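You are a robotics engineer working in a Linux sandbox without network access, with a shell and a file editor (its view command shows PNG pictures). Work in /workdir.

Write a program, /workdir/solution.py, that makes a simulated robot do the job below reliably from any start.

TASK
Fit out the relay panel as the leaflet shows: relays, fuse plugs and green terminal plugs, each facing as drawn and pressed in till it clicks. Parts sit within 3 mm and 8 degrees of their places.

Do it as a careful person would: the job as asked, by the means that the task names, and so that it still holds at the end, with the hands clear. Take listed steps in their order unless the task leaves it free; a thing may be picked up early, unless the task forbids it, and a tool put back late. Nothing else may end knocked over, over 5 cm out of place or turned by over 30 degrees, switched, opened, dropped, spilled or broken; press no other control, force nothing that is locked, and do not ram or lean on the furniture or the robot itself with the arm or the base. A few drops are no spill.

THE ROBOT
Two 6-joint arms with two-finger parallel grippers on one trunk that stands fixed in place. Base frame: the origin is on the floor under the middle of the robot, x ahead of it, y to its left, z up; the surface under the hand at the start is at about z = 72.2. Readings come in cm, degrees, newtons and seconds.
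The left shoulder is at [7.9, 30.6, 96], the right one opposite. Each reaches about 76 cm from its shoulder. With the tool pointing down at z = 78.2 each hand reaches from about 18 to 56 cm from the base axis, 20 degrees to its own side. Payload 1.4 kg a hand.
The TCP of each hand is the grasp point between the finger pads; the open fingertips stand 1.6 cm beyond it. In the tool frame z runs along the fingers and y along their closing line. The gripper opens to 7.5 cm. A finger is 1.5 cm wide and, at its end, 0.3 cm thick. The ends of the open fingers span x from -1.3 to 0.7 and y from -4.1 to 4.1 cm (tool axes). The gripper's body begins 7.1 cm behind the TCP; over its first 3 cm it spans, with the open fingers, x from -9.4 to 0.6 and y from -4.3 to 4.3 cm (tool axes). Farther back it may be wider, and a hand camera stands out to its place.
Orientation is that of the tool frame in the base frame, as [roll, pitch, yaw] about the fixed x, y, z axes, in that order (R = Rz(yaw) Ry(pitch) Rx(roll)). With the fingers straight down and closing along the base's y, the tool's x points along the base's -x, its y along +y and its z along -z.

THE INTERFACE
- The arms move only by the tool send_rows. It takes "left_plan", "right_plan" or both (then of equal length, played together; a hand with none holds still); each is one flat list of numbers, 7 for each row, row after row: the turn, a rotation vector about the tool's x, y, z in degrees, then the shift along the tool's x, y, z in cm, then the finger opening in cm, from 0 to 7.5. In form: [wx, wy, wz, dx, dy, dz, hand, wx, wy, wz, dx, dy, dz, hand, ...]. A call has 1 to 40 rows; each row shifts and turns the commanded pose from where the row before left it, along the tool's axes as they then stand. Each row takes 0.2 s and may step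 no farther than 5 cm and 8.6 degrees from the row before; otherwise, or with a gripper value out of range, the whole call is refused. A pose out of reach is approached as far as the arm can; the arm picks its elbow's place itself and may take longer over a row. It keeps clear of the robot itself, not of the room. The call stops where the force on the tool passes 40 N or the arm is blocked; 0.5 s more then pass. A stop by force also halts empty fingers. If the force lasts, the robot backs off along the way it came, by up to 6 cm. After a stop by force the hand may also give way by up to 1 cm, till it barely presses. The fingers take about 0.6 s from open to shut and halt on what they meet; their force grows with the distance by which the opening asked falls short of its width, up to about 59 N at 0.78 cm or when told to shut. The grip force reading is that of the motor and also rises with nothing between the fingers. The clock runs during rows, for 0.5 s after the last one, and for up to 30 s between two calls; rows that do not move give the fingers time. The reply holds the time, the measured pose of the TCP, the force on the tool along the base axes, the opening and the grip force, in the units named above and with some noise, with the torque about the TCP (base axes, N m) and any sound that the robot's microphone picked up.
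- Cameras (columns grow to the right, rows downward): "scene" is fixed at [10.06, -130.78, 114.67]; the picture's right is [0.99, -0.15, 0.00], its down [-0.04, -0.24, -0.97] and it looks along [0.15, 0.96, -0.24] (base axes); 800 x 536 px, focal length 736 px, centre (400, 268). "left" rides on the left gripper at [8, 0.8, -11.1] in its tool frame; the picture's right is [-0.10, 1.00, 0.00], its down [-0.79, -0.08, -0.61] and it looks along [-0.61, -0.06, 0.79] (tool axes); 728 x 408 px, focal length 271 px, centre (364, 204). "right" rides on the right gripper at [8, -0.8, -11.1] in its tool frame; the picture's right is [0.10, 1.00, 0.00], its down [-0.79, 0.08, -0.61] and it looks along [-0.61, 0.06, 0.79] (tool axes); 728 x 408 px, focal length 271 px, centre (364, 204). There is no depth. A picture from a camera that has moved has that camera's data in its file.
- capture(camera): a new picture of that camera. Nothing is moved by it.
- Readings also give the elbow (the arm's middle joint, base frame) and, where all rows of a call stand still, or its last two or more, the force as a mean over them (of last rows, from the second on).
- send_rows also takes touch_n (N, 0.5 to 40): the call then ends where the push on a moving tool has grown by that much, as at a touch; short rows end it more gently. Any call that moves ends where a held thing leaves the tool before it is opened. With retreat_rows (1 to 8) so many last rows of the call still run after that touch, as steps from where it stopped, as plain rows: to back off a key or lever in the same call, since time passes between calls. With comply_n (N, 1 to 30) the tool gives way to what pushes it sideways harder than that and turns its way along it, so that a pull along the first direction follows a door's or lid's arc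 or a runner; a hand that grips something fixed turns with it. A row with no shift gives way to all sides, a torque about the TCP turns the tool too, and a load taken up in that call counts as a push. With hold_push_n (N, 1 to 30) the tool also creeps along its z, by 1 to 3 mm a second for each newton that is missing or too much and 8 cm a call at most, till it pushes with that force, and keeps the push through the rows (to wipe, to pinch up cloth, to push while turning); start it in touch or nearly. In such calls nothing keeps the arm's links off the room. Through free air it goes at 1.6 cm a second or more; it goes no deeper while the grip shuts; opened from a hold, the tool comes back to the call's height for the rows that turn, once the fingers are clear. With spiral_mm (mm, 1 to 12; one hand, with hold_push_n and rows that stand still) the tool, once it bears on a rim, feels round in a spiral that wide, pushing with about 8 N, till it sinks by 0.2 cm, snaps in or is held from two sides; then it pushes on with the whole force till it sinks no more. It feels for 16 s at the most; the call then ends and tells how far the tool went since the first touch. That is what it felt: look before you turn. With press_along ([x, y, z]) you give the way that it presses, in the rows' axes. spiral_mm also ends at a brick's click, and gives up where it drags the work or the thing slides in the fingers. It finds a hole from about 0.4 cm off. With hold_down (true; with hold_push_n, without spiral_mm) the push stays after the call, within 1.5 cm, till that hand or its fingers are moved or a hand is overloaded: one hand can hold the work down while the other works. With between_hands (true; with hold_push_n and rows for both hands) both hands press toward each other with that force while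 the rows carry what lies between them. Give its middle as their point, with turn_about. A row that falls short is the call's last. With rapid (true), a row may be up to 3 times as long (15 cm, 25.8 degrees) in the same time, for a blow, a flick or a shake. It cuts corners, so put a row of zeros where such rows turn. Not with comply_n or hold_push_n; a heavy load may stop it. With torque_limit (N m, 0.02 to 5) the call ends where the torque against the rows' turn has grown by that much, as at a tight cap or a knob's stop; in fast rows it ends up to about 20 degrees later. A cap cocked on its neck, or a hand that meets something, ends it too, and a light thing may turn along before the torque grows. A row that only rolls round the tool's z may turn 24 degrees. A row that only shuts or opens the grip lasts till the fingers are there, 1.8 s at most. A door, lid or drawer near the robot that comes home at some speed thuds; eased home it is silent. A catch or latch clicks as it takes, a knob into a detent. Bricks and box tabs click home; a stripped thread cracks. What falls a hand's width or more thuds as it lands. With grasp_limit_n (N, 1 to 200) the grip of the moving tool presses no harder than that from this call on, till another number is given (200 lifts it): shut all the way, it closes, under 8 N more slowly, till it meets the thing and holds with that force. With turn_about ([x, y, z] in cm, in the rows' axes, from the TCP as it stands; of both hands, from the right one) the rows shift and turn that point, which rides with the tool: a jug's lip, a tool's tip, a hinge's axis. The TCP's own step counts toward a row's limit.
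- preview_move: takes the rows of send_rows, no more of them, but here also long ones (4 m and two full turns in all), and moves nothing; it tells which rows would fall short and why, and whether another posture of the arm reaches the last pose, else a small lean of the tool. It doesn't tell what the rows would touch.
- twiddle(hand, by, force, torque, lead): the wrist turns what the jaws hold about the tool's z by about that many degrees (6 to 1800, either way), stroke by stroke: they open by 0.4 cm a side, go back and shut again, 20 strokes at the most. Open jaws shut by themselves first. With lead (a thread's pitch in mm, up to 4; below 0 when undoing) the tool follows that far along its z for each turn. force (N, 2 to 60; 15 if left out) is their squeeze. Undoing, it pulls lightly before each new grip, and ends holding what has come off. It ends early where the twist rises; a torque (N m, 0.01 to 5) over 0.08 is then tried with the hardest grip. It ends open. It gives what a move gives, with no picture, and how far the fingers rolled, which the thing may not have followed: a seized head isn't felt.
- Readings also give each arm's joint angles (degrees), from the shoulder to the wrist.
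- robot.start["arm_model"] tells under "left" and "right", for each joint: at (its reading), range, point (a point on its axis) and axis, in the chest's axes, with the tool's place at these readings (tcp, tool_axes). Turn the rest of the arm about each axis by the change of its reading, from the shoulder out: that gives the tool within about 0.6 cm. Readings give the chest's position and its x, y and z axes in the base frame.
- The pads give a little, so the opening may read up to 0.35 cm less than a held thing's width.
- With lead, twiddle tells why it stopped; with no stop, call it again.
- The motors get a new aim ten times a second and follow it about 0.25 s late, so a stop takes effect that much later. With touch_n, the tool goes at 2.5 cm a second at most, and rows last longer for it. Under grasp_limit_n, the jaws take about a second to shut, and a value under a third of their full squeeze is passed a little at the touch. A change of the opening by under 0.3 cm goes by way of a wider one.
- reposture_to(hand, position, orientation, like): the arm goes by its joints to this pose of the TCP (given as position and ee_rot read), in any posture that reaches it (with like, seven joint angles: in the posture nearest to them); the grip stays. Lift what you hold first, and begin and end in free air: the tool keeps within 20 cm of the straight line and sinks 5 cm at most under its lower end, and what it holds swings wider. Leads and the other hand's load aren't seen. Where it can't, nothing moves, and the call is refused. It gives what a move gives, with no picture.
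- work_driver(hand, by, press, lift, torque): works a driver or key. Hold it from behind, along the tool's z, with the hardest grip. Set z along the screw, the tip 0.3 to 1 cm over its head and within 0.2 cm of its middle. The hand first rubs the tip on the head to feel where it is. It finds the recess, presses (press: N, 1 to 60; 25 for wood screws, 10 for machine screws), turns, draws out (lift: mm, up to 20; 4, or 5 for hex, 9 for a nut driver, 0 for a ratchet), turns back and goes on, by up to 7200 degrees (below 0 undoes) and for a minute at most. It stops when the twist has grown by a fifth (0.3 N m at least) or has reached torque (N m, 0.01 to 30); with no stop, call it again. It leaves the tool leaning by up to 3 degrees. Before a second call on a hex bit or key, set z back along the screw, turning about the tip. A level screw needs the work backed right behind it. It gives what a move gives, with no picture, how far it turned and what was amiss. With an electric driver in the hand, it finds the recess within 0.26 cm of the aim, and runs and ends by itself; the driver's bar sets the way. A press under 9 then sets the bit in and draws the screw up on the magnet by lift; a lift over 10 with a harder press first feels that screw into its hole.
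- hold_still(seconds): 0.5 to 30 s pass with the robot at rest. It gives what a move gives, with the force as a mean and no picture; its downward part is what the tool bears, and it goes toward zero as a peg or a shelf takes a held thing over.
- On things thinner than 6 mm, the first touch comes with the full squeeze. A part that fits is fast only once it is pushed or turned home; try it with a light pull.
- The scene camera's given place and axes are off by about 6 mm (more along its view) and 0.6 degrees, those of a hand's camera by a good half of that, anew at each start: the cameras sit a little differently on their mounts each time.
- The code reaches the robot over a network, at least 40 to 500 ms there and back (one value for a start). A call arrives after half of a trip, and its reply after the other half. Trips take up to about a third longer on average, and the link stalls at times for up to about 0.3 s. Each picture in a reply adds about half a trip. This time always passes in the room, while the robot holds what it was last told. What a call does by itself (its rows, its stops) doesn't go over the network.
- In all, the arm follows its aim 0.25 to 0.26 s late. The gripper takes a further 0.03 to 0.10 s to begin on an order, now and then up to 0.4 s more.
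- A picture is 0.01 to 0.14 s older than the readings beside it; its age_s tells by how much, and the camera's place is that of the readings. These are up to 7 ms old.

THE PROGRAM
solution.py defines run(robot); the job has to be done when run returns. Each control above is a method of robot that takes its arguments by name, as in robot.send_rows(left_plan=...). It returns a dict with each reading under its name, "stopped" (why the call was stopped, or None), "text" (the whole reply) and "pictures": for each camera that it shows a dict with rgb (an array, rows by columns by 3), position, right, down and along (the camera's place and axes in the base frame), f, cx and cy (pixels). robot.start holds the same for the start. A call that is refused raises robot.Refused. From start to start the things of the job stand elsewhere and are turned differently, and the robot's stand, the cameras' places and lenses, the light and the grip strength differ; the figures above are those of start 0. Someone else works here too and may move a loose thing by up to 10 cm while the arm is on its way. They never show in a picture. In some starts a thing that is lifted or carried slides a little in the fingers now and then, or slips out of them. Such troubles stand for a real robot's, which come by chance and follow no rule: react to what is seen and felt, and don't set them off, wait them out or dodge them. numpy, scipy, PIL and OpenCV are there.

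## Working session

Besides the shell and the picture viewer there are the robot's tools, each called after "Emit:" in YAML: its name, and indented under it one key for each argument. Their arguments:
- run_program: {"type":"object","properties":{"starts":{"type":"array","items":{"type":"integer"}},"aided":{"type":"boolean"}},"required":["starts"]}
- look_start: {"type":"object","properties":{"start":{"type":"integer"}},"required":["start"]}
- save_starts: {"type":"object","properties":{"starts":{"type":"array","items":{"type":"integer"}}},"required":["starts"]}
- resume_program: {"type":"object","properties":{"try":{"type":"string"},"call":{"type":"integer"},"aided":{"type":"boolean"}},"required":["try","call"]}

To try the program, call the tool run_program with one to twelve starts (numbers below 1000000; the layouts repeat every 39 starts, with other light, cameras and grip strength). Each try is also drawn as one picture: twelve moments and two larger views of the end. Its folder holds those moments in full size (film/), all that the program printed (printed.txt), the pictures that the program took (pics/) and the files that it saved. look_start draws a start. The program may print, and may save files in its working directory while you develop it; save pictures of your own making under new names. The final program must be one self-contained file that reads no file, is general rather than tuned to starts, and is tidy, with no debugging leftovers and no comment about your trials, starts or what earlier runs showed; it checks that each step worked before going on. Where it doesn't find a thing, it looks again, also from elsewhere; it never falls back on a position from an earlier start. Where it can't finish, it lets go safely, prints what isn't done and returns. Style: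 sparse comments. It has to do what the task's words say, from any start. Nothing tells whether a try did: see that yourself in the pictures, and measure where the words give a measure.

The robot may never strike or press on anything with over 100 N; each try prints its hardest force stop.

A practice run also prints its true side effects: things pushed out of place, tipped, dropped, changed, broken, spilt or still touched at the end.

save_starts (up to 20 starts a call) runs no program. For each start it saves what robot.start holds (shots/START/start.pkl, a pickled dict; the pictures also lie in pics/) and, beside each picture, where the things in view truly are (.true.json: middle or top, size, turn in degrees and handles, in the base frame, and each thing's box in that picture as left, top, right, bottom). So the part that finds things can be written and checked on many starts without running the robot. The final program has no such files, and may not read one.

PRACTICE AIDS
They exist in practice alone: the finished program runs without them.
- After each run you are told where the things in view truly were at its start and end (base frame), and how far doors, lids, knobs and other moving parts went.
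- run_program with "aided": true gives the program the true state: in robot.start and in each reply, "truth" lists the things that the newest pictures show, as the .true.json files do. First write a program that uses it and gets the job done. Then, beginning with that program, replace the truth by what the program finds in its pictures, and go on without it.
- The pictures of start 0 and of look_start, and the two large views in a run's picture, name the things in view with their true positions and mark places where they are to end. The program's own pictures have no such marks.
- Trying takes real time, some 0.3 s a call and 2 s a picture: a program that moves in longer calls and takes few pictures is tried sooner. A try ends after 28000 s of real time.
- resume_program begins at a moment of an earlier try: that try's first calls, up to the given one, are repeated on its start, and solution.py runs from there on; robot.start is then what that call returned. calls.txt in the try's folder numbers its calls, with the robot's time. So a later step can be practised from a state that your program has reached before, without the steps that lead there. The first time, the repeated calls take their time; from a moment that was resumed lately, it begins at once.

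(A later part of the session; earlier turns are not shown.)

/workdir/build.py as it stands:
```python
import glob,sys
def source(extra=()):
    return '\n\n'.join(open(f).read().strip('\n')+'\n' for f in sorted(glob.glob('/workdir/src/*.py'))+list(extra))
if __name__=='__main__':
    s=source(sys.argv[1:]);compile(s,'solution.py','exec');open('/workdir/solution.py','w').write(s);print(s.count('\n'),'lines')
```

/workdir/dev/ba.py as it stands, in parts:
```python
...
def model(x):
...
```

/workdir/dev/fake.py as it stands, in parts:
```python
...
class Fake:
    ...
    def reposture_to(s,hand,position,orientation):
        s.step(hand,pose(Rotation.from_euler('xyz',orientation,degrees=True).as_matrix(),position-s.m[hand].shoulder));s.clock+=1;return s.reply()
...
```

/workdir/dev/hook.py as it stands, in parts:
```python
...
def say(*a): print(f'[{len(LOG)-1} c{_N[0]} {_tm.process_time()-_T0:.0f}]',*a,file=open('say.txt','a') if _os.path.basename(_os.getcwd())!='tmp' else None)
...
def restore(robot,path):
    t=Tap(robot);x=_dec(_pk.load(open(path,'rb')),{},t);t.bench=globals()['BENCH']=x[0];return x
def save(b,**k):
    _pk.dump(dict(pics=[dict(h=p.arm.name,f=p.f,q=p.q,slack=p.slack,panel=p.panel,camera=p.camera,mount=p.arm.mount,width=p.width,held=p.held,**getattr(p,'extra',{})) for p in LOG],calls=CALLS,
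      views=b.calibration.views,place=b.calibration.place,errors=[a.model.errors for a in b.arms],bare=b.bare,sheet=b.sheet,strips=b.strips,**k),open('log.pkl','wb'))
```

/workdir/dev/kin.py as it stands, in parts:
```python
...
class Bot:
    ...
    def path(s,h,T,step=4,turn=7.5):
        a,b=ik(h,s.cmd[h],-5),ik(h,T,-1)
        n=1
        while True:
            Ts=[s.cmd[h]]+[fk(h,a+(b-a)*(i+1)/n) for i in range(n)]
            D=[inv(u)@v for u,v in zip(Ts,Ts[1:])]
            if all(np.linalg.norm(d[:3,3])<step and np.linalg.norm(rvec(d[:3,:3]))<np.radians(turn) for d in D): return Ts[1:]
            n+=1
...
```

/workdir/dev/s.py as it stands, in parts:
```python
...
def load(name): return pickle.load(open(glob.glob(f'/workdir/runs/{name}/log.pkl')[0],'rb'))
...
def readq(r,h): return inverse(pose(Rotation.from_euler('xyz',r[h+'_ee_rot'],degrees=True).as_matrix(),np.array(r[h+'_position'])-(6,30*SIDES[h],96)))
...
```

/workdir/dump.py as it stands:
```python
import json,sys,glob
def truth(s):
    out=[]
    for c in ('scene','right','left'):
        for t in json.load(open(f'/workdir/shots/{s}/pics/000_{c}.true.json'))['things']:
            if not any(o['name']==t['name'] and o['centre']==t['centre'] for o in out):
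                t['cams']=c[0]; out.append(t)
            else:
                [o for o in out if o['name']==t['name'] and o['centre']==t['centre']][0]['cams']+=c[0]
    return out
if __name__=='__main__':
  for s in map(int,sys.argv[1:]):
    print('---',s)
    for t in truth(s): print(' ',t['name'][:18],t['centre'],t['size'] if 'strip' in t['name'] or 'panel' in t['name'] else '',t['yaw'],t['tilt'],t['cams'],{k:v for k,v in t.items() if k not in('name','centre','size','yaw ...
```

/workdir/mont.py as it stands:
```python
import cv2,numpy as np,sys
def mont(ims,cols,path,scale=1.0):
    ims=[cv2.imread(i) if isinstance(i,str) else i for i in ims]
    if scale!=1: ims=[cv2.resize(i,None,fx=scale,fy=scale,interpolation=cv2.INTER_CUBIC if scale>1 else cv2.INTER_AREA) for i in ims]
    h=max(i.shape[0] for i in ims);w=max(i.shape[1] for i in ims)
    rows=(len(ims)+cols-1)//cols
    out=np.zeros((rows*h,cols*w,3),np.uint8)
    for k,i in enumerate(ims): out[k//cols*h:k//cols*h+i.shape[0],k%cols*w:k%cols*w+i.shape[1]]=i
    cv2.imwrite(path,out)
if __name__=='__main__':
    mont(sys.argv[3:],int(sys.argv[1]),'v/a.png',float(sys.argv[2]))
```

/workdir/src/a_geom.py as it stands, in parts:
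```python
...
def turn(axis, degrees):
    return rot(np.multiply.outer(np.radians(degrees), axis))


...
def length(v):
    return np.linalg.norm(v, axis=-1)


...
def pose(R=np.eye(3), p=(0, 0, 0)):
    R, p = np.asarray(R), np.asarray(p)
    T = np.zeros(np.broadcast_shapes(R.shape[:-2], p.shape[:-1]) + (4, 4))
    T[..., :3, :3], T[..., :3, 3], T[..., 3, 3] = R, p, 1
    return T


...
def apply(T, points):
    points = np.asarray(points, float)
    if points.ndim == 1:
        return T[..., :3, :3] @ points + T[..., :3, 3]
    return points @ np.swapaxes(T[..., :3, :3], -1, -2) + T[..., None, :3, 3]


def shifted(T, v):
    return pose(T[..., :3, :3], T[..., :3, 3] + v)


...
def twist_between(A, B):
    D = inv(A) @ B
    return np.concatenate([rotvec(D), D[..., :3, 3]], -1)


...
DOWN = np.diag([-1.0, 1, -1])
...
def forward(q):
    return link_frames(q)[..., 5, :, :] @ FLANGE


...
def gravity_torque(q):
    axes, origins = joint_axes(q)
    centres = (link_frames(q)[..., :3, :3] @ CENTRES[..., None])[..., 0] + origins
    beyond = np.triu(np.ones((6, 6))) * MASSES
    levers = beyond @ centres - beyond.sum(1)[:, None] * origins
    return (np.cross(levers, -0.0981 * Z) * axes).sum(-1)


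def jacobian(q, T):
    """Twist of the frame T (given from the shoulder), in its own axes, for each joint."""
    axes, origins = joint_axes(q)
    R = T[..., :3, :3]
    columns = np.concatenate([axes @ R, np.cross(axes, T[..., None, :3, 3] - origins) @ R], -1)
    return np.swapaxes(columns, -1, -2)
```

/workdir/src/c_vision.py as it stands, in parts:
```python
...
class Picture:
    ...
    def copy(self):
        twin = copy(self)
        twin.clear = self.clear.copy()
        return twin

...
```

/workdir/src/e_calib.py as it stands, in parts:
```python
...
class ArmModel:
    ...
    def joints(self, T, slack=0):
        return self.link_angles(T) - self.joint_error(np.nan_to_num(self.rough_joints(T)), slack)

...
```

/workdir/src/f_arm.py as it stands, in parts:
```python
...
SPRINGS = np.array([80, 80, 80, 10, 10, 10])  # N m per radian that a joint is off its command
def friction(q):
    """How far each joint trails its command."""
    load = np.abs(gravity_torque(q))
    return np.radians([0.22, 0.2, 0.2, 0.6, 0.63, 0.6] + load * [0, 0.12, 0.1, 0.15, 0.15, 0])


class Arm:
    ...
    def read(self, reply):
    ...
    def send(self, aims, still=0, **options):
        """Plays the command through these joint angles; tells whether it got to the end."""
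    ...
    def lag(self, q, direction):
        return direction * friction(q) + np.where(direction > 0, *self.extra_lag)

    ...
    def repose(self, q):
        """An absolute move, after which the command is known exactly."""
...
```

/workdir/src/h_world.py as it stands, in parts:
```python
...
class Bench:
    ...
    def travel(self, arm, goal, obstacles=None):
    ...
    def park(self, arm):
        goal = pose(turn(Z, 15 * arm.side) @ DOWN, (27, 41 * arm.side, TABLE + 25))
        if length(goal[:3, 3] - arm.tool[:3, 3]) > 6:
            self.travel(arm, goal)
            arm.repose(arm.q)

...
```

```bash
cd /workdir; cat runs/012_start0/say.txt
```

```text
[23 c58 12] checkpoint survey 58
[24 c60 13] examine purple [('relay', 0, 0.65), ('relay', 0, 4.02), ('relay', 4, 4.31)] 0.9333333333333333
[24 c60 13] pick right 0.0 [-0. -1. -0.] [ 0.  0. -1.] 5.0
[25 c62 13] review purple [('relay', 0, 1.32), ('relay', 4, 7.53), ('relay', 4, 7.99)] 0.9666666666666667 [ 0.01 -0.   -0.09]
[25 c69 13] shut 2.7 2.8 [ 0.14 -0.06  0.06] [ 2.31  2.75 -0.58]
[26 c71 13] held [0.83 0.85] [ 0.2  -0.22 -0.13] [ 0.01  0.01 -0.02] 2.7
[26 c71 14] next 0.00013607851831929084 1000.0 3.173833660353209
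[27 c73 14] held [0.81 0.76] [ 0.11  0.03 -0.04] [ 0.    0.   -0.04] 2.7
[27 c73 14] line up [ 0.35 -0.03  1.43] [-0.27 -0.27 -0.5 ] [-0.02 -0.04 -0.02]
[28 c81 14] held [0.83 0.82] [ 0.11  0.03 -0.02] [ 0.01 -0.   -0.02] 2.7
[28 c81 14] line up [-0.11 -0.28  0.12] [-0.26  0.11  0.17] [ 0.19 -0.06 -0.06]
[29 c88 14] held [0.82 0.81] [0.05 0.01 0.05] [ 0.01 -0.   -0.01] 2.7
[29 c88 14] line up [ 0.12 -0.57 -0.15] [-0.73 -0.11 -0.1 ] [ 0.15 -0.07 -0.01]
[29 c88 14] checkpoint lined 88
[29 c89 14] touch 157.2 None {} tip [ 0.02 -0.32 -0.21] rot [-0.45 -0.24  0.15] F [-6.7 -3.5  2.2] 2.7
[29 c90 14] 3 158.2 None {} tip [ 0.01 -0.33 -0.28] rot [-0.45 -0.11  0.15] F [-6.5 -2.4  4.9] 2.7
[29 c91 14] 6 159.2 None {} tip [-0.06 -0.33 -0.36] rot [-0.56  0.01  0.15] F [-3.8 -2.2  8.3] 2.7
[30 c92 14] held [0.82 0.81] [ 0.04 -0.    0.  ] [ 0. -0. -0.] 2.7
[30 c92 14] at 6 [-0.01 -0.   -0.    0.16 -0.34  0.64]
[30 c93 14] 10 160.6 None {} tip [-0.08 -0.32 -0.42] rot [-0.68  0.03  0.13] F [-2.1 -0.5 11.4] 2.7
[30 c94 14] 15 161.6 None {} tip [-0.13 -0.32 -0.52] rot [-0.71  0.14  0.12] F [-2.7 -2.  16.4] 2.7
[30 c95 14] 20 162.6 None {} tip [-0.16 -0.35 -0.64] rot [-0.82  0.26  0.13] F [-0.5 -1.  20.5] 2.7
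[30 c96 14] 25 163.6 None {} tip [-0.14 -0.37 -0.75] rot [-0.92  0.26  0.06] F [-1.1  0.4 23.9] 2.7
[30 c97 14] 30 164.7 None {} tip [-0.13 -0.61 -1.13] rot [-1.51  0.28  0.08] F [-3.5 -0.9 28.1] 2.7
[30 c98 14] 35 165.7 None {} tip [-0.16 -0.78 -1.45] rot [-1.89  0.18  0.14] F [-1.9 -1.1 32.3] 2.7
[30 c99 14] eased 167.1 None {} tip [ 0.03 -0.24 -0.3 ] rot [-0.62 -0.23  0.08] F [-0.3 -0.7  5.8] 2.7
[31 c100 14] held [0.82 0.81] [0.02 0.01 0.01] [ 0. -0. -0.] 2.7
[31 c100 14] seated [-0.01 -0.01 -0.    0.15 -0.27  0.64]
[31 c101 14] pull 4 168.4 None {} tip [ 0.12 -0.21 -0.01] rot [-0.48 -0.41  0.08] F [-0.8 -1.2 -2. ] 2.7
[31 c102 14] pull 8 169.4 None {} tip [ 0.42 -0.03  0.25] rot [-0.09 -1.21  0.06] F [ 1.1  0.5 -3.2] 2.7
[31 c103 14] pull 0 170.5 None {} tip [ 0.18 -0.1   0.06] rot [-0.29 -0.64  0.01] F [ 0.5 -0.6  0.4] 2.7
[31 c104 14]  171.9 None {} tip [ 0.15 -0.11  0.04] rot [-0.3  -0.44  0.02] F [1.52 0.89 0.29] 3.9
[31 c105 14] up [-0.03  0.03 -0.02] 233.78415846824646
[33 c108 15] examine red [('fuse ', 2, -0.21), ('fuse ', 2, 1.78), ('fuse ', 1, 2.74)] 1.0
[33 c108 15] pick right 2.49483803837796 [ 0. -1.  0.] [0.98 0.   0.21] 4.5
```

```bash
cd /workdir && cat > dev/calls.py <<'EOF'
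import sys;sys.path[:0]=['/workdir/dev']
from s import *
np.set_printoptions(precision=2,suppress=True,linewidth=200,formatter={'float':lambda x:f'{x:5.2f}'})
L=load(sys.argv[1]+'*');a,b=map(int,sys.argv[2:4]);last={};la={}
for c in L['calls']:
    if c['call']=='capture':
        if a<=c['n']<=b:print(c['n'],'pic')
        continue
    for h in c['hands'] or [c['args']['hand']]:
        q=readq(c['r'],h);aim=c['aim'][h]
        if a<=c['n']<=b and h in last:print(c['n'],h[0],'daim',np.degrees(aim-la[h]),'dq',np.degrees(q-last[h]),'lag/fr',(aim-q)/friction(q),'dp',forward(q)[:3,3]-forward(last[h])[:3,3])
        last[h]=q;la[h]=aim
print(np.degrees(friction(q)))
EOF
python3 dev/calls.py 012 61 89
```

```text
61 r daim [12.23  5.42  0.23 -0.64 -12.35 -12.16] dq [12.05  5.47  0.57 -0.86 -10.98 -10.95] lag/fr [ 1.71  1.12  0.59 -1.42 -1.26 -0.82] dp [-2.43  0.30 -3.01]
62 pic
63 r daim [-0.62  1.61  0.79 -2.52  1.70 -0.21] dq [-0.19  1.69  0.64 -2.54  0.30 -0.18] lag/fr [-0.25  1.03  0.87 -1.38  0.97 -0.87] dp [ 0.08  0.07 -1.03]
64 r daim [ 0.45  4.89  1.21 -6.25  0.01  1.23] dq [ 0.31  4.93  1.53 -6.67  0.04  0.32] lag/fr [ 0.37  0.96  0.33 -0.70  0.92  0.66] dp [-0.13  0.13 -2.84]
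65 r daim [-0.55  0.00 -1.06  1.40  0.00  0.00] dq [-0.32 -0.06  0.08  0.02  0.11 -0.12] lag/fr [-0.66  1.02 -1.77  1.51  0.75  0.86] dp [ 0.07 -0.12  0.01]
66 r daim [ 0.00  0.00 -0.41  0.32  0.00  0.00] dq [ 0.06  0.07 -0.26  0.50 -0.00  0.05] lag/fr [-0.93  0.96 -2.05  1.21  0.75  0.77] dp [-0.05 -0.01  0.05]
67 r daim [ 0.00 -2.17 -0.16 -1.60 -1.21  0.00] dq [-0.07 -0.17 -0.92 -0.07 -0.36 -0.03] lag/fr [-0.63 -0.91 -0.62 -1.25 -0.60  0.82] dp [ 0.62  0.52  0.30]
68 r daim [ 0.00  0.00  1.52  0.00  0.00  0.00] dq [ 0.03 -0.00  1.14 -0.50 -0.00  0.11] lag/fr [-0.75 -0.91  0.07 -0.45 -0.59  0.65] dp [-0.44 -0.49 -0.29]
69 r daim [ 0.00  0.00  0.00  0.00  0.00  0.00] dq [ 0.05 -0.05  0.08 -0.15 -0.07  0.05] lag/fr [-0.96 -0.86 -0.08 -0.20 -0.48  0.56] dp [ 0.01  0.02  0.00]
70 r daim [ 0.00 -6.36 -2.30  8.83 -0.00 -0.00] dq [-0.18 -6.14 -1.48  8.07  0.09 -0.19] lag/fr [-0.14 -1.11 -1.47  1.03 -0.62  0.88] dp [-0.13 -0.27  3.41]
71 pic
72 r daim [-25.48 20.12 -33.82 16.44 -0.82 -61.50] dq [-25.61 18.12 -35.30 17.78 -0.88 -60.25] lag/fr [ 0.46  0.63  0.93 -1.14 -0.52 -1.19] dp [21.64 -6.82  2.20]
73 pic
74 r daim [ 0.61  1.49  1.03 -2.43  1.05 -0.02] dq [ 0.28  1.07  1.33 -2.69  0.48 -0.38] lag/fr [ 1.96  0.93  0.48 -0.72  0.39 -0.59] dp [-0.09  0.33 -1.27]
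75 r daim [ 0.26 -2.86 -1.27  1.29 -1.14  0.00] dq [ 0.41 -0.24 -0.93  1.11 -0.22  0.10] lag/fr [ 1.28 -0.95 -0.03 -0.43 -1.06 -0.75] dp [ 0.09  0.30  0.54]
76 r daim [-0.76  0.00  1.20 -1.23  0.00  0.00] dq [-0.31 -0.06  0.79 -1.14  0.02 -0.09] lag/fr [-0.74 -0.91  0.59 -0.58 -1.10 -0.60] dp [ 0.08 -0.21 -0.26]
77 r daim [ 0.52  2.83 -1.21  1.24  0.00  1.25] dq [ 0.24  0.63 -0.14  0.52 -0.01  0.30] lag/fr [ 0.53  0.67 -1.03  0.58 -1.08  0.98] dp [-0.36  0.03 -0.39]
78 r daim [-0.51 -2.89  0.00 -1.24  0.00  0.00] dq [-0.29 -0.25 -0.22 -0.02 -0.10  0.02] lag/fr [-0.47 -1.22 -0.69 -1.39 -0.91  0.95] dp [ 0.28 -0.14  0.27]
79 r daim [ 0.52 -0.27  1.20 -0.31  0.00  0.00] dq [ 0.30 -0.39  0.26 -0.69  0.02  0.14] lag/fr [ 0.53 -1.13  0.73 -0.77 -0.94  0.72] dp [ 0.13  0.31  0.18]
80 r daim [-0.52  3.11  0.00  1.57  0.00  0.00] dq [-0.30  0.18  0.69  0.14  0.02 -0.04] lag/fr [-0.49  0.97 -0.32  1.54 -0.97  0.78] dp [-0.43 -0.43 -0.41]
81 pic
82 r daim [-0.33  0.00 -1.17  0.34  0.00  0.00] dq [-0.24  0.24 -0.21  0.69 -0.05 -0.07] lag/fr [-0.90  0.79 -1.78  0.97 -0.89  0.90] dp [-0.14 -0.27 -0.09]
83 r daim [ 0.00 -2.68 -0.42 -1.57  0.00  0.00] dq [-0.01 -0.27 -0.67 -0.17 -0.03  0.03] lag/fr [-0.86 -0.94 -1.38 -1.30 -0.84  0.85] dp [ 0.53  0.22  0.46]
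84 r daim [ 0.00  2.82  1.63 -0.26  0.00  0.00] dq [ 0.05  0.23  0.72 -0.97  0.09  0.05] lag/fr [-1.07  0.92 -0.01 -0.15 -0.99  0.76] dp [-0.13  0.01 -0.44]
85 r daim [ 0.00 -2.82 -1.22  1.51  0.00  0.00] dq [-0.05 -0.23 -0.77  1.21 -0.05 -0.06] lag/fr [-0.84 -0.94 -0.69  0.33 -0.91  0.86] dp [ 0.06 -0.03  0.45]
86 r daim [ 0.00  2.82  1.22 -1.26  0.00  0.00] dq [ 0.01  0.22  1.33 -0.85  0.04  0.09] lag/fr [-0.89  0.93 -0.87 -0.33 -0.97  0.71] dp [-0.52 -0.21 -0.67]
87 r daim [ 0.00  0.00 -1.03  1.25  0.00  0.00] dq [ 0.03 -0.01 -0.03  0.15 -0.08  0.02] lag/fr [-1.02  0.94 -2.41  1.46 -0.85  0.68] dp [-0.04 -0.02  0.02]
88 pic
89 r daim [ 0.54  0.72  0.17 -2.22 -0.11 -1.04] dq [ 0.28  0.35 -0.42 -0.19 -0.15 -0.11] lag/fr [ 0.14  1.20 -1.50 -1.83 -0.79 -0.86] dp [ 0.19  0.26 -0.06]
[ 0.22  0.68  0.55  0.63  0.65  0.60]
```

```bash
cd /workdir && cat > /tmp/a.py <<'EOF'
import sys;sys.path[:0]=['/workdir/dev']
from s import *
np.set_printoptions(precision=2,suppress=True,linewidth=200,formatter={'float':lambda x:f'{x:5.2f}'})
L=load('012*');A=[];B=[]
for c in L['calls']:
    if c['call']!='send_rows' or c['hands']!=['right']:continue
    h='right';r=c['r'];q=readq(r,h);T=forward(q);J=jacobian(q,T);R=T[:3,:3]
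    tau=-(np.array(r[h+'_moment'])@R@J[:3]+np.array(r[h+'_force'])@R@J[3:]/100)
    A.append(c['aim'][h]-q);B.append(tau)
    if 72<c['n']<100:print(c['n'],'tau',tau,'K lag',SPRINGS*A[-1],'diff',tau-SPRINGS*A[-1])
A,B=np.array(A),np.array(B)
M=np.linalg.lstsq(np.c_[A,np.ones(len(A))],B,rcond=None)[0];print(M.T,(B-np.c_[A,np.ones(len(A))]@M).std(0));print(gravity_torque(q))
EOF
python3 /tmp/a.py
```

```text
74 tau [ 0.23  0.97  0.22 -0.29  0.25 -0.13] K lag [ 0.60  1.81  0.44 -0.08  0.04 -0.06] diff [-0.37 -0.83 -0.22 -0.21  0.20 -0.06]
75 tau [ 0.16 -0.97 -1.09 -0.44 -0.07 -0.11] K lag [ 0.39 -1.85 -0.03 -0.05 -0.12 -0.08] diff [-0.23  0.88 -1.06 -0.39  0.05 -0.03]
76 tau [-0.40  0.07  1.99  1.68 -0.27  0.28] K lag [-0.23 -1.77  0.55 -0.06 -0.12 -0.06] diff [-0.17  1.84  1.44  1.74 -0.15  0.34]
77 tau [ 0.04 -0.83 -2.31 -1.60 -0.06 -0.24] K lag [ 0.16  1.30 -0.94  0.06 -0.12  0.10] diff [-0.13 -2.12 -1.37 -1.66  0.06 -0.34]
78 tau [-0.10 -1.43 -1.07 -0.28 -0.13  0.02] K lag [-0.14 -2.38 -0.64 -0.15 -0.10  0.10] diff [ 0.04  0.95 -0.43 -0.13 -0.03 -0.07]
79 tau [-0.43  0.34  1.92  1.49 -0.18  0.35] K lag [ 0.16 -2.21  0.68 -0.08 -0.10  0.08] diff [-0.59  2.54  1.24  1.58 -0.08  0.28]
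80 tau [-0.10  0.36 -0.17 -0.30 -0.04  0.01] K lag [-0.15  1.88 -0.29  0.17 -0.11  0.08] diff [ 0.05 -1.52  0.12 -0.46  0.06 -0.08]
82 tau [-0.31 -1.04 -2.45 -1.58 -0.24 -0.26] K lag [-0.28  1.54 -1.63  0.10 -0.10  0.09] diff [-0.03 -2.58 -0.82 -1.69 -0.14 -0.36]
83 tau [ 0.17 -1.02 -0.73 -0.19 -0.03  0.02] K lag [-0.26 -1.83 -1.27 -0.14 -0.09  0.09] diff [ 0.43  0.81  0.54 -0.05  0.06 -0.07]
84 tau [-0.10  1.14  0.62 -0.06  0.03  0.06] K lag [-0.33  1.79 -0.01 -0.02 -0.11  0.08] diff [ 0.23 -0.65  0.63 -0.05  0.14 -0.02]
85 tau [-0.29 -0.57  0.38  0.62 -0.18  0.13] K lag [-0.26 -1.83 -0.63  0.04 -0.10  0.09] diff [-0.03  1.26  1.01  0.58 -0.08  0.04]
86 tau [-0.10  0.85  0.43 -0.05  0.00  0.02] K lag [-0.27  1.81 -0.80 -0.04 -0.11  0.07] diff [ 0.18 -0.95  1.23 -0.02  0.11 -0.05]
87 tau [ 0.27 -0.83 -1.96 -1.29 -0.02 -0.18] K lag [-0.31  1.82 -2.20  0.16 -0.09  0.07] diff [ 0.58 -2.65  0.24 -1.45  0.07 -0.25]
89 tau [ 0.46 -0.44 -2.33 -1.86  0.09 -0.31] K lag [ 0.04  2.33 -1.38 -0.20 -0.09 -0.09] diff [ 0.41 -2.77 -0.96 -1.66  0.18 -0.22]
90 tau [ 0.08  0.76 -1.47 -1.66  0.06 -0.31] K lag [ 0.13  3.41 -0.89 -0.20  0.02 -0.08] diff [-0.05 -2.65 -0.58 -1.46  0.04 -0.23]
91 tau [ 0.40  2.43  0.12 -1.13  0.34 -0.22] K lag [ 0.09  4.30 -0.11 -0.24  0.13 -0.09] diff [ 0.31 -1.87  0.24 -0.89  0.21 -0.13]
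93 tau [-0.08  4.01  1.62 -0.59  0.27 -0.09] K lag [ 0.01  5.42  1.08 -0.32  0.28 -0.10] diff [-0.10 -1.41  0.55 -0.27 -0.01  0.01]
94 tau [ 0.44  5.75  2.25 -0.90  0.66 -0.13] K lag [-0.02  7.13  2.07 -0.37  0.47 -0.11] diff [ 0.45 -1.39  0.19 -0.53  0.19 -0.02]
95 tau [ 0.36  7.74  4.01 -0.33  0.78 -0.03] K lag [ 0.05  8.82  3.03 -0.41  0.64 -0.10] diff [ 0.30 -1.07  0.98  0.08  0.13  0.08]
96 tau [-0.25  9.04  4.71 -0.37  0.69 -0.06] K lag [ 0.13 10.44  4.09 -0.48  0.83 -0.12] diff [-0.38 -1.41  0.61  0.11 -0.14  0.05]
97 tau [-0.06 10.25  4.61 -0.98  0.93 -0.19] K lag [ 0.17 11.61  4.93 -0.55  1.01 -0.11] diff [-0.22 -1.36 -0.33 -0.43 -0.07 -0.07]
98 tau [ 0.21 12.07  5.91 -0.72  1.21 -0.10] K lag [-0.07 12.77  5.69 -0.69  1.19 -0.14] diff [ 0.28 -0.71  0.22 -0.03  0.01  0.05]
99 tau [ 0.20  2.22  1.11 -0.09  0.22  0.03] K lag [ 0.21  2.14  0.59 -0.13  0.10  0.01] diff [-0.02  0.08  0.52  0.04  0.12  0.02]
[[43.51  0.42  0.06 -3.73 -2.39  0.24  0.04]
 [-39.66 27.59 54.94 -17.63 18.81  0.47  0.07]
 [-82.13 -13.12 85.58 -9.74 10.63 -9.29  0.12]
 [-54.30 -23.55 46.32  1.19 -0.33 -7.41  0.02]
 [20.30  2.41  2.12 -0.95  4.66  3.40  0.02]
 [-5.17 -2.00  2.45 -1.41  0.14  3.22 -0.03]] [ 0.31  0.55  0.72  0.42  0.11  0.12]
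[ 0.00  4.02  3.54 -0.17 -0.10 -0.00]
```

```bash
cd /workdir && cat > dev/t5.py <<'EOF'
def run_up(arm,T,point,back,least):
    q=arm.model.joints(T);nominal=arm.model.joints(shifted(T,back))-q
    J=jacobian(q,forward(q)@pose(p=point))*np.array([6,6,6,1,1,1])[:,None]
    d=nominal+np.random.default_rng(0).normal(size=(3000,6))*least
    d=np.sign(d)*np.maximum(np.abs(d),least)
    return d[length((d-nominal)@J.T).argmin()]
def run(robot):
    b,=restore(robot,'/workdir/runs/012_start0/ck58.pkl')
    try:
        for arm,spots in ((b.arms[1],[(45,-17,83,103,0),(26,-25,79,0,12),(50,-38,79,-60,0)]),(b.arms[0],[(38,0,83,-77,0),(42,30,80,30,-12)])):
            for x,y,z,yaw,tilt in spots:
                T0=pose(turn(Z,yaw)@DOWN@turn(Y,tilt),(x,y,z));point=3*Z
                b.travel(arm,shifted(T0,2*Z))
                for name,h,least,prof in (('a',1.5,[.7,1,1.3,1.5,1.3,1.3],[1,1,.5,0,0]),('b',1.5,[.7,1,1.3,1.5,1.3,1.3],[1,1,.75,.5,.25,0,0]),('c',1.5,[.7,1,1.3,1.5,1.3,1.3],[.6,1,1,.55,.25,.08,0,0]),('d',.8,[.4,.6,1,1,.8,.8],[1,1,.5,0,0])):
                    T=shifted(T0,b.random.normal(size=3)*.3);d=run_up(arm,T,point,h*Z,np.radians(least));q=arm.model.joints(T,-np.sign(d));A=q.copy();f=np.sign(d)*friction(q);out=[]
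                    for it in range(5):
                        top=prof.index(1)
                        arm.send([A+s*d+(f if k<=top else -f) for k,s in enumerate(prof)])
                        out.append(apply(arm.tool,point)-apply(T,point));A=A+q-arm.q
                    say(arm.name,x,name,'mm',length(np.array(out))*10,'first',out[0]*10,np.degrees(d).round(1) if name=='a' else '')
            b.park(arm)
    finally:save(b)
EOF
python3 build.py dev/hook.py dev/t5.py; sed -n 56,60p runs/012_start0/calls.txt
```

```text
1802 lines
56 118.1 s send_rows
57 118.9 s reposture_to
58 119.7 s send_rows
59 124.8 s send_rows
60 124.9 s capture
```

Emit:
resume_program:
  try: "012_start0"
  call: 58

```text
start 0: the program ran to its end; ended at 336 s after 111 calls; force stops 0; side effects: none; picture: runs/013_start0/film.png
truly, at the start (base frame, cm): relay panel middle [39.9, -9.0, 74.2], turned -77.0 degrees; orange relay middle [40.7, 16.5, 74.4], turned 85.0 degrees; blue relay middle [26.2, 32.8, 75.1], turned -68.0 degrees; blue relay middle [42.1, 8.7, 74.4], turned -61.0 degrees; orange relay middle [55.9, 17.7, 74.4], turned -112.0 degrees; purple relay middle [25.3, -11.0, 74.4], turned -112.0 degrees; red fuse plug middle [21.4, -39.5, 72.8], turned 107.0 degrees; yellow fuse plug middle [40.1, -24.5, 72.8], turned 99.0 degrees; three way terminal plug middle [50.7, -41.0, 73.0], turned 171.0 degrees; five way terminal plug middle [41.6, -47.4, 73.0], turned -111.0 degrees; four way terminal plug middle [54.4, -35.5, 73.0], turned 164.0 degrees; fuse strip middle [41.3, -31.8, 72.9], turned -86.0 degrees; plug strip middle [32.5, -34.5, 72.9], turned -90.0 degrees; relay strip middle [30.1, 23.1, 72.9], turned -68.0 degrees; leaflet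 middle [68.1, -12.2, 85.5], turned -81.0 degrees
truly, at the end (base frame, cm): relay panel middle [39.9, -9.0, 74.2], turned -77.0 degrees; orange relay middle [40.7, 16.5, 74.4], turned 85.0 degrees; blue relay middle [26.2, 32.8, 75.1], turned -68.0 degrees; blue relay middle [42.1, 8.7, 74.4], turned -61.0 degrees; orange relay middle [55.9, 17.7, 74.4], turned -112.0 degrees; purple relay middle [25.3, -11.0, 74.4], turned -112.0 degrees; red fuse plug middle [21.4, -39.5, 72.8], turned 107.0 degrees; yellow fuse plug middle [40.1, -24.5, 72.8], turned 99.0 degrees; three way terminal plug middle [50.7, -41.0, 73.0], turned 171.0 degrees; five way terminal plug middle [41.6, -47.4, 73.0], turned -111.0 degrees; four way terminal plug middle [54.4, -35.5, 73.0], turned 164.0 degrees; plug strip middle [32.5, -34.5, 72.9], turned -90.0 degrees; fuse strip middle [41.3, -31.8, 72.9], turned -86.0 degrees; relay strip middle [30.1, 23.1, 72.9], turned -68.0 degrees
```

```bash
cd /workdir; ls runs | tail -2; cat runs/013*/say.txt
```

```text
012_start0
013_start0
[-1 c6 0] right 45 a mm [1.91 2.07 1.9  1.66 2.9 ] first [-0.36 -1.36 -1.28] [ 0.7 -1.3 -1.3  2.3 -1.4  1.3]
[-1 c11 0] right 45 b mm [4.38 1.46 2.79 0.98 2.29] first [-1.47  0.7  -4.06] 
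[-1 c16 0] right 45 c mm [1.28 2.78 1.56 3.79 2.54] first [ 0.25  0.58 -1.12] 
[-1 c21 0] right 45 d mm [6.69 1.26 1.35 1.02 1.91] first [-1.04 -2.25 -6.21] 
[-1 c27 0] right 26 a mm [1.68 2.07 2.92 1.74 0.56] first [-1.   -0.13 -1.34] [ 0.8 -2.2 -1.3  3.9 -1.3  1.3]
[-1 c32 0] right 26 b mm [1.09 1.92 1.79 0.85 1.66] first [ 0.42 -0.8  -0.61] 
[-1 c37 0] right 26 c mm [1.5  1.28 1.2  2.24 1.39] first [ 1.39  0.57 -0.09] 
[-1 c42 0] right 26 d mm [0.9  1.06 0.31 0.54 1.73] first [ 0.1  -0.06 -0.89] 
[-1 c48 0] right 50 a mm [2.08 1.64 3.13 1.94 6.23] first [-0.86  1.49 -1.17] [-0.7 -1.  -1.3  2.4  1.6 -1.7]
[-1 c53 0] right 50 b mm [1.24 7.02 3.77 1.47 1.28] first [ 1.04 -0.58 -0.36] 
[-1 c58 0] right 50 c mm [1.97 2.84 2.31 0.58 1.57] first [ 0.46  0.56 -1.83] 
[-1 c63 0] right 50 d mm [6.02 4.97 2.02 2.61 5.92] first [-3.39 -0.22 -4.97] 
[-1 c72 0] left 38 a mm [1.92 2.28 0.83 0.51 1.66] first [-1.01  0.61 -1.51] [ 0.7 -1.4 -1.3  2.4 -1.3  1.3]
[-1 c77 0] left 38 b mm [8.   5.01 1.68 2.18 1.54] first [-3.88  4.76 -5.14] 
[-1 c82 0] left 38 c mm [2.88 1.17 1.66 0.92 2.11] first [-0.64  1.4  -2.43] 
[-1 c87 1] left 38 d mm [3.02 7.69 2.8  2.07 3.02] first [-1.14 -0.21 -2.78] 
[-1 c93 1] left 42 a mm [5.5  2.71 1.02 0.73 1.33] first [-3.58 -3.   -2.9 ] [-0.7 -1.7 -1.3  3.1  1.3 -1.3]
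[-1 c98 1] left 42 b mm [2.05 1.18 0.86 0.79 1.48] first [-1.78 -0.61 -0.83] 
[-1 c103 1] left 42 c mm [2.42 1.21 3.07 3.03 1.36] first [-1.45 -0.63 -1.83] 
[-1 c108 1] left 42 d mm [5.88 2.76 0.6  1.2  1.07] first [-3.82 -1.24 -4.3 ] 
```

```bash
cd /workdir && cat > /tmp/a.py <<'EOF'
import sys;sys.path[:0]=['/workdir/dev']
from s import *
np.set_printoptions(precision=2,suppress=True,linewidth=200,formatter={'float':lambda x:f'{x:5.2f}'})
L=load('013*');C={c['n']:c for c in L['calls']}
for e in (6,11,16,21,27,32,48,53,58,63,72,77,82,87):
    h=C[e]['hands'][0];lag=np.degrees([C[n]['aim'][h]-readq(C[n]['r'],h) for n in range(e-4,e+1)])
    print(e,'q1',lag[:,0],'q2',lag[:,1],'q3',lag[:,2],'q4',lag[:,3],'q5',lag[:,4])
print([round(C[n]['r']['clock']-C[n-1]['r']['clock'],1) for n in range(2,22)])
print(C[6]['r']['text'])
EOF
python3 /tmp/a.py
```

```text
6 q1 [-0.28 -0.30 -0.34 -0.32 -0.38] q2 [ 1.02  0.97  1.24  1.33  1.03] q3 [ 0.99  0.71  0.52  0.13  0.75] q4 [-0.96 -0.50 -0.71 -0.29 -0.55] q5 [ 0.68  0.54  0.64  0.48  0.62]
11 q1 [-0.51 -0.28 -0.18 -0.16 -0.17] q2 [ 0.76  1.03  1.06  1.07  0.91] q3 [ 0.73  0.76  0.77  0.90  0.79] q4 [-0.51 -0.46 -0.54 -0.56 -0.73] q5 [ 0.84  0.37  0.85  0.53  0.43]
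16 q1 [-0.29 -0.33 -0.33 -0.27 -0.19] q2 [ 1.25  0.75  1.12  0.84  0.97] q3 [ 0.67  0.82  0.32  1.14  0.52] q4 [-0.48 -0.61 -0.50 -0.91 -0.35] q5 [ 0.52  0.68  0.54  0.62  0.62]
21 q1 [ 0.53  0.45  0.35  0.15  0.21] q2 [ 0.34  0.50  0.58  0.69  0.84] q3 [ 1.00  1.02  0.81  0.52  0.35] q4 [-0.91 -0.79 -0.78 -0.55 -0.76] q5 [-0.82 -0.78 -0.63 -0.33 -0.63]
27 q1 [-0.20 -0.27 -0.28 -0.33 -0.12] q2 [ 0.41  0.41  0.85  0.62  0.63] q3 [ 0.75  0.93  0.33  0.58  0.64] q4 [-0.77 -0.57 -0.51 -0.45 -0.51] q5 [ 0.62  0.69  0.58  0.66  0.49]
32 q1 [-0.31 -0.34 -0.20 -0.04 -0.14] q2 [ 0.69  0.74  0.90  0.81  0.43] q3 [ 0.80  0.38  0.51  0.48  0.79] q4 [-0.89 -0.45 -0.59 -0.53 -0.60] q5 [ 0.77  0.67  0.71  0.60  0.59]
48 q1 [ 0.22  0.22  0.29  0.29  0.40] q2 [ 1.39  1.06  0.78  0.82  0.76] q3 [ 0.77  1.06  0.90  0.61  1.84] q4 [-0.82 -1.11 -0.73 -0.67 -1.41] q5 [-0.62 -0.34 -0.48 -0.33 -0.53]
53 q1 [ 0.33  0.18  0.36  0.30  0.37] q2 [ 1.12  0.78  1.05  1.17  1.12] q3 [ 1.50  0.76  1.10  1.04  1.28] q4 [-1.18 -0.78 -1.01 -0.82 -0.90] q5 [-0.81 -0.40 -0.49 -0.56 -0.66]
58 q1 [ 0.38  0.16  0.37  0.43  0.39] q2 [ 1.15  0.59  0.98  1.12  0.97] q3 [ 1.12  1.56  1.38  1.08  1.39] q4 [-0.90 -1.18 -1.02 -0.70 -1.19] q5 [-0.76 -0.38 -0.80 -0.69 -0.82]
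63 q1 [-0.05 -0.00 -0.02 -0.20 -0.22] q2 [ 1.29  1.06  0.87  0.58  0.54] q3 [ 0.05  0.96  0.88  1.88  1.02] q4 [-0.38 -0.61 -0.52 -1.35 -1.12] q5 [ 0.50  0.75  0.61  0.70  0.48]
72 q1 [-0.28 -0.32 -0.39 -0.42 -0.44] q2 [ 1.48  1.54  1.63  1.34  0.93] q3 [ 0.49 -0.02 -0.11  0.50  0.86] q4 [-0.56 -0.30 -0.12 -0.64 -0.85] q5 [ 0.97  0.89  0.77  0.69  0.90]
77 q1 [-0.25 -0.30 -0.36 -0.38 -0.33] q2 [ 1.34  1.26  1.22  1.59  1.46] q3 [-0.25  0.64  0.58  0.43  0.30] q4 [-0.62 -0.68 -0.86 -0.69 -0.44] q5 [ 0.63  0.93  0.81  0.76  0.58]
82 q1 [-0.36 -0.49 -0.48 -0.47 -0.39] q2 [ 1.49  1.61  1.44  1.62  1.14] q3 [ 0.27  0.12  0.17  0.05  0.41] q4 [-0.33 -0.37 -0.08 -0.08 -0.23] q5 [ 0.77  0.87  0.78  0.86  0.72]
87 q1 [-0.15 -0.03 -0.06 -0.03  0.03] q2 [ 1.08  0.62  0.60  0.87  1.32] q3 [ 0.90  0.12  0.72  0.57 -0.66] q4 [-0.70 -0.42 -0.72 -0.34  0.38] q5 [ 0.63  0.58  0.64  0.75  0.82]
[1.6, 1.6, 1.8, 1.6, 1.6, 2.0, 2.3, 2.0, 2.0, 2.0, 2.3, 2.2, 2.2, 2.2, 2.3, 1.6, 1.6, 1.6, 1.7, 1.6]
clock: 131.8
left_position: [25.62, 41.25, 97.26]
left_ee_rot: [-179.7, -3.4, -165.4]
left_force: [-0.1, 0.1, 0.3]
left_moment: [0.05, -0.02, -0.03]
left_width: 7.5
left_gripper_force: 0.0
left_joint angles: [-27.1, 2.4, 0.0, 104.5, 76.4, 90.5, -12.4]
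left_elbow: [8.8, 31.39, 122.38]
right_position: [45.92, -13.89, 83.43]
right_ee_rot: [-175.8, 2.5, -74.9]
right_force: [-0.5, 0.9, 3.2]
right_moment: [-0.07, -0.01, -0.11]
right_width: 7.5
right_gripper_force: 0.0
right_joint angles: [27.1, 38.3, 0.0, 86.7, 50.4, 88.4, -77.9]
right_elbow: [22.31, -21.61, 116.69]
right joints allow a turn about the tool's z of: [200.0, -30.0]
chest position: [-0.0, -0.0, 96.02]
chest axes: [[1.0, 0.0, 0.0], [0.0, 1.0, 0.0], [0.0, 0.0, 1.0]]
```

```bash
cd /workdir && cat > dev/t5.py <<'EOF'
def run(robot):
    b,=restore(robot,'/workdir/runs/012_start0/ck58.pkl')
    try:
        arm=b.arms[1];T0=pose(turn(Z,60)@DOWN,(45,-17,83))
        b.travel(arm,shifted(T0,2*Z));A0=arm.model.joints(T0);d=np.radians([1.2,-2,-2,3,-2,2]);f=np.sign(d)*friction(A0)
        def rp(q):
            T = shifted(forward(q), arm.model.shoulder)
            arm.aim=q;arm.read(arm.robot.reposture_to(hand=arm.name, position=T[:3, 3].tolist(), orientation=Rotation.from_matrix(T[:3, :3]).as_euler("xyz", degrees=True).tolist()))
        for mode in ('repose','plain','nostill','still10','tiny','touch'):
            out=[]
            for it in range(8):
                A=A0
                if mode=='repose':rp(A+d+f);rp(A-f)
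                else:
                    aims=[A+d+f,A+d-f,A+.5*d-f,A-f]
                    if mode=='tiny':aims+=[A-f+1e-4*d*k for k in (1,0,1,0,1,0,1,0,1,0)]
                    arm.send(aims,{'still10':10,'nostill':0,'tiny':0}.get(mode,1),**({'touch_n':30} if mode=='touch' else {}))
                out.append(arm.q)
            out=np.array(out);tw=twist_between(forward(out.mean(0)),forward(out))*([57.3]*3+[10]*3)
            say(mode,'lag',np.degrees(A-f-out.mean(0)),'sd',np.degrees(out.std(0)),'cart sd',tw.std(0),'q3',np.degrees(out[:,2]-out[:,2].mean()))
        o=[]
        for k in range(4):arm.send([arm.aim]*3);o.append(arm.q)
        arm.read(arm.robot.hold_still(seconds=5));o.append(arm.q);say('zero rows',forward(np.array(o))[:,:3,3]-forward(out[-1])[:3,3])
    finally:save(b)
EOF
python3 build.py dev/hook.py dev/t5.py
```

```text
1804 lines
```

Emit:
resume_program:
  try: "012_start0"
  call: 58

```text
start 0: the program ran to its end; ended at 274 s after 62 calls; force stops 0; side effects: none; picture: runs/014_start0/film.png
truly, at the start (base frame, cm): relay panel middle [39.9, -9.0, 74.2], turned -77.0 degrees; orange relay middle [40.7, 16.5, 74.4], turned 85.0 degrees; blue relay middle [26.2, 32.8, 75.1], turned -68.0 degrees; blue relay middle [42.1, 8.7, 74.4], turned -61.0 degrees; orange relay middle [55.9, 17.7, 74.4], turned -112.0 degrees; purple relay middle [25.3, -11.0, 74.4], turned -112.0 degrees; red fuse plug middle [21.4, -39.5, 72.8], turned 107.0 degrees; yellow fuse plug middle [40.1, -24.5, 72.8], turned 99.0 degrees; three way terminal plug middle [50.7, -41.0, 73.0], turned 171.0 degrees; five way terminal plug middle [41.6, -47.4, 73.0], turned -111.0 degrees; four way terminal plug middle [54.4, -35.5, 73.0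], turned 164.0 degrees; fuse strip middle [41.3, -31.8, 72.9], turned -86.0 degrees; plug strip middle [32.5, -34.5, 72.9], turned -90.0 degrees; relay strip middle [30.1, 23.1, 72.9], turned -68.0 degrees; leaflet middle [68.1, -12.2, 85.5], turned -81.0 degrees
truly, at the end (base frame, cm): relay panel middle [39.9, -9.0, 74.2], turned -77.0 degrees; orange relay middle [40.7, 16.5, 74.4], turned 85.0 degrees; blue relay middle [26.2, 32.8, 75.1], turned -68.0 degrees; blue relay middle [42.1, 8.7, 74.4], turned -61.0 degrees; orange relay middle [55.9, 17.7, 74.4], turned -112.0 degrees; purple relay middle [25.3, -11.0, 74.4], turned -112.0 degrees; red fuse plug middle [21.4, -39.5, 72.8], turned 107.0 degrees; yellow fuse plug middle [40.1, -24.5, 72.8], turned 99.0 degrees; three way terminal plug middle [50.7, -41.0, 73.0], turned 171.0 degrees; five way terminal plug middle [41.6, -47.4, 73.0], turned -111.0 degrees; four way terminal plug middle [54.4, -35.5, 73.0], turned 164.0 degrees; fuse strip middle [41.3, -31.8, 72.9], turned -86.0 degrees; leaflet middle [68.1, -12.2, 85.5], turned -81.0 degrees; plug strip middle [32.5, -34.5, 72.9], turned -90.0 degrees; relay strip middle [30.1, 23.1, 72.9], turned -68.0 degrees; banana plug middle [66.2, 18.1, 72.6], turned -165.0 degrees
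```

```bash
cd /workdir; cat runs/014*/say.txt
```

```text
[-1 c17 0] repose lag [-0.22  1.11  0.39 -0.93  0.85 -0.92] sd [0.05 0.13 0.21 0.15 0.09 0.08] cart sd [0.07 0.09 0.07 0.28 0.27 0.45] q3 [-0.12 -0.16  0.45 -0.1  -0.25  0.22  0.01 -0.05]
[-1 c25 0] plain lag [-0.24  1.42  0.45 -0.65  0.7  -0.64] sd [0.08 0.1  0.21 0.14 0.07 0.07] cart sd [0.07 0.12 0.05 0.6  0.65 0.87] q3 [ 0.06 -0.39  0.05 -0.16  0.29  0.   -0.12  0.27]
[-1 c33 0] nostill lag [-0.24  1.64  0.29 -0.86  0.73 -0.77] sd [0.08 0.17 0.28 0.26 0.05 0.08] cart sd [0.08 0.1  0.12 0.62 0.68 1.05] q3 [-0.12 -0.49  0.14  0.57  0.11  0.02 -0.04 -0.19]
[-1 c41 0] still10 lag [-0.23  1.6   0.38 -0.93  0.58 -0.66] sd [0.11 0.17 0.37 0.16 0.07 0.22] cart sd [0.15 0.14 0.15 1.06 1.21 0.89] q3 [-0.3   0.12 -0.03 -0.12  0.26  0.75 -0.59 -0.09]
[-1 c49 0] tiny lag [-0.21  1.8   0.46 -1.08  0.53 -0.58] sd [0.09 0.18 0.18 0.13 0.12 0.09] cart sd [0.13 0.08 0.05 0.36 0.8  0.76] q3 [ 0.05 -0.32 -0.18  0.06  0.35 -0.06  0.07  0.03]
[-1 c57 0] touch lag [-0.29  1.85  0.83 -1.57  0.58 -0.83] sd [0.1  0.12 0.29 0.19 0.17 0.22] cart sd [0.11 0.17 0.16 0.67 0.6  0.83] q3 [ 0.34  0.03 -0.31  0.48  0.16 -0.24 -0.36 -0.08]
[-1 c62 0] zero rows [[ 0.01 -0.03 -0.03]
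 [-0.   -0.04 -0.04]
 [-0.01 -0.07 -0.04]
 [-0.01 -0.08 -0.05]
 [-0.04 -0.09 -0.13]]
```

```bash
cd /workdir && cat > dev/t5.py <<'EOF'
def run(robot):
    b,=restore(robot,'/workdir/runs/012_start0/ck58.pkl')
    try:
        arm=b.arms[1];T0=pose(turn(Z,60)@DOWN,(45,-17,85))
        b.travel(arm,shifted(T0,2*Z));A=arm.model.joints(T0);d=np.radians([1.2,-2,-2,3,-2,2]);f=np.sign(d)*friction(A)
        print(robot.preview_move(right_plan=[0,0,0,0,0,0,7.5])['text'][:600])
        for j in range(5):
            arm.repose(A);arm.repose(arm.q);B=arm.q.copy();e=np.radians(np.eye(6)[j]);out=[]
            for it in range(6):
                arm.send([B-3*e,B-3*e,B-1*e,B+e],1);out.append(arm.q-B)
            out=np.degrees(out);say('joint',j+1,'lag',1-out[:,j],'others',out[-1])
            o=[]
            for k in range(1,11):arm.send([B+e*(1+.15*k)]);o.append(np.degrees(arm.q-B)[j])
            say('   steps',np.diff([out[-1,j]]+o))
        def probe(tag):
            out=[]
            for it in range(4):arm.send([A+d+f,A+d-f,A+.5*d-f,A-f],1);out.append(arm.q)
            say(tag,(forward(np.array(out))[:,:3,3]-forward(A)[:3,3]).T.ravel()*10)
        for rep in range(2):
            arm.repose(A);probe('fresh')
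            for k in range(3):arm.send(list(A+b.random.normal(size=(40,6))*(.0015,.006)[rep]))
            probe('after')
    finally:save(b)
EOF
python3 build.py dev/hook.py dev/t5.py
```

```text
1803 lines
```

Emit:
resume_program:
  try: "012_start0"
  call: 58

```text
start 0: the program ran to its end; ended at 313 s after 128 calls; force stops 0; side effects: none; picture: runs/015_start0/film.png
truly, at the start (base frame, cm): relay panel middle [39.9, -9.0, 74.2], turned -77.0 degrees; orange relay middle [40.7, 16.5, 74.4], turned 85.0 degrees; blue relay middle [26.2, 32.8, 75.1], turned -68.0 degrees; blue relay middle [42.1, 8.7, 74.4], turned -61.0 degrees; orange relay middle [55.9, 17.7, 74.4], turned -112.0 degrees; purple relay middle [25.3, -11.0, 74.4], turned -112.0 degrees; red fuse plug middle [21.4, -39.5, 72.8], turned 107.0 degrees; yellow fuse plug middle [40.1, -24.5, 72.8], turned 99.0 degrees; three way terminal plug middle [50.7, -41.0, 73.0], turned 171.0 degrees; five way terminal plug middle [41.6, -47.4, 73.0], turned -111.0 degrees; four way terminal plug middle [54.4, -35.5, 73.0], turned 164.0 degrees; fuse strip middle [41.3, -31.8, 72.9], turned -86.0 degrees; plug strip middle [32.5, -34.5, 72.9], turned -90.0 degrees; relay strip middle [30.1, 23.1, 72.9], turned -68.0 degrees; leaflet middle [68.1, -12.2, 85.5], turned -81.0 degrees
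truly, at the end (base frame, cm): relay panel middle [39.9, -9.0, 74.2], turned -77.0 degrees; orange relay middle [40.7, 16.5, 74.4], turned 85.0 degrees; blue relay middle [26.2, 32.8, 75.1], turned -68.0 degrees; blue relay middle [42.1, 8.7, 74.4], turned -61.0 degrees; orange relay middle [55.9, 17.7, 74.4], turned -112.0 degrees; purple relay middle [25.3, -11.0, 74.4], turned -112.0 degrees; red fuse plug middle [21.4, -39.5, 72.8], turned 107.0 degrees; yellow fuse plug middle [40.1, -24.5, 72.8], turned 99.0 degrees; three way terminal plug middle [50.7, -41.0, 73.0], turned 171.0 degrees; five way terminal plug middle [41.6, -47.4, 73.0], turned -111.0 degrees; four way terminal plug middle [54.4, -35.5, 73.0], turned 164.0 degrees; fuse strip middle [41.3, -31.8, 72.9], turned -86.0 degrees; leaflet middle [68.1, -12.2, 85.5], turned -81.0 degrees; plug strip middle [32.5, -34.5, 72.9], turned -90.0 degrees; relay strip middle [30.1, 23.1, 72.9], turned -68.0 degrees; banana plug middle [66.2, 18.1, 72.6], turned -165.0 degrees
every row is in reach
```

```bash
cd /workdir; cat runs/015*/say.txt
```

```text
[-1 c11 0] joint 1 lag [ 0.    0.02 -0.09  0.02  0.1   0.16] others [ 0.84 -0.03  0.19 -0.03  0.02  0.03]
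[-1 c21 0]    steps [0.08 0.04 0.04 0.14 0.23 0.17 0.16 0.09 0.17 0.19]
[-1 c31 0] joint 2 lag [1.2  1.6  1.03 1.12 1.5  0.99] others [-0.04  0.01  0.39 -0.05 -0.03  0.04]
[-1 c41 0]    steps [ 0.02  0.03 -0.01  0.08  0.41  0.04 -0.02  0.39 -0.07  0.37]
[-1 c51 0] joint 3 lag [0.02 0.14 0.03 0.44 0.34 0.37] others [-0.02  0.03  0.63  0.12  0.03  0.05]
[-1 c61 0]    steps [-0.06  0.04  0.05  0.29  0.18  0.27  0.45  0.12  0.13  0.31]
[-1 c71 0] joint 4 lag [0.67 0.92 0.74 0.4  0.13 0.13] others [-0.02 -0.01 -0.08  0.87  0.03 -0.05]
[-1 c81 0]    steps [ 0.06  0.29  0.38 -0.07  0.02  0.54 -0.09  0.05  0.31  0.03]
[-1 c91 0] joint 5 lag [0.64 0.78 0.56 0.42 0.78 0.56] others [-0.06  0.06 -0.07  0.09  0.44  0.04]
[-1 c101 0]    steps [ 0.06  0.08  0.08  0.48  0.14 -0.01  0.08  0.    0.64 -0.  ]
[-1 c107 0] fresh [-1.56 -0.66 -0.36 -0.66  0.4   0.4  -0.6  -0.6  -2.38 -1.28 -1.88 -1.58]
[-1 c114 0] after [-1.56  0.14 -1.26 -0.16 -0.1  -0.9  -0.8  -0.   -3.28 -2.78 -0.88 -1.28]
[-1 c120 0] fresh [-1.76 -1.66 -0.66 -1.56 -0.    0.7  -0.5  -0.6  -2.58 -3.28 -3.58 -2.38]
[-1 c127 0] after [-0.36 -1.86 -1.36  0.44 -0.1  -0.2   0.6   0.3   0.32 -1.48 -2.08 -0.28]
```

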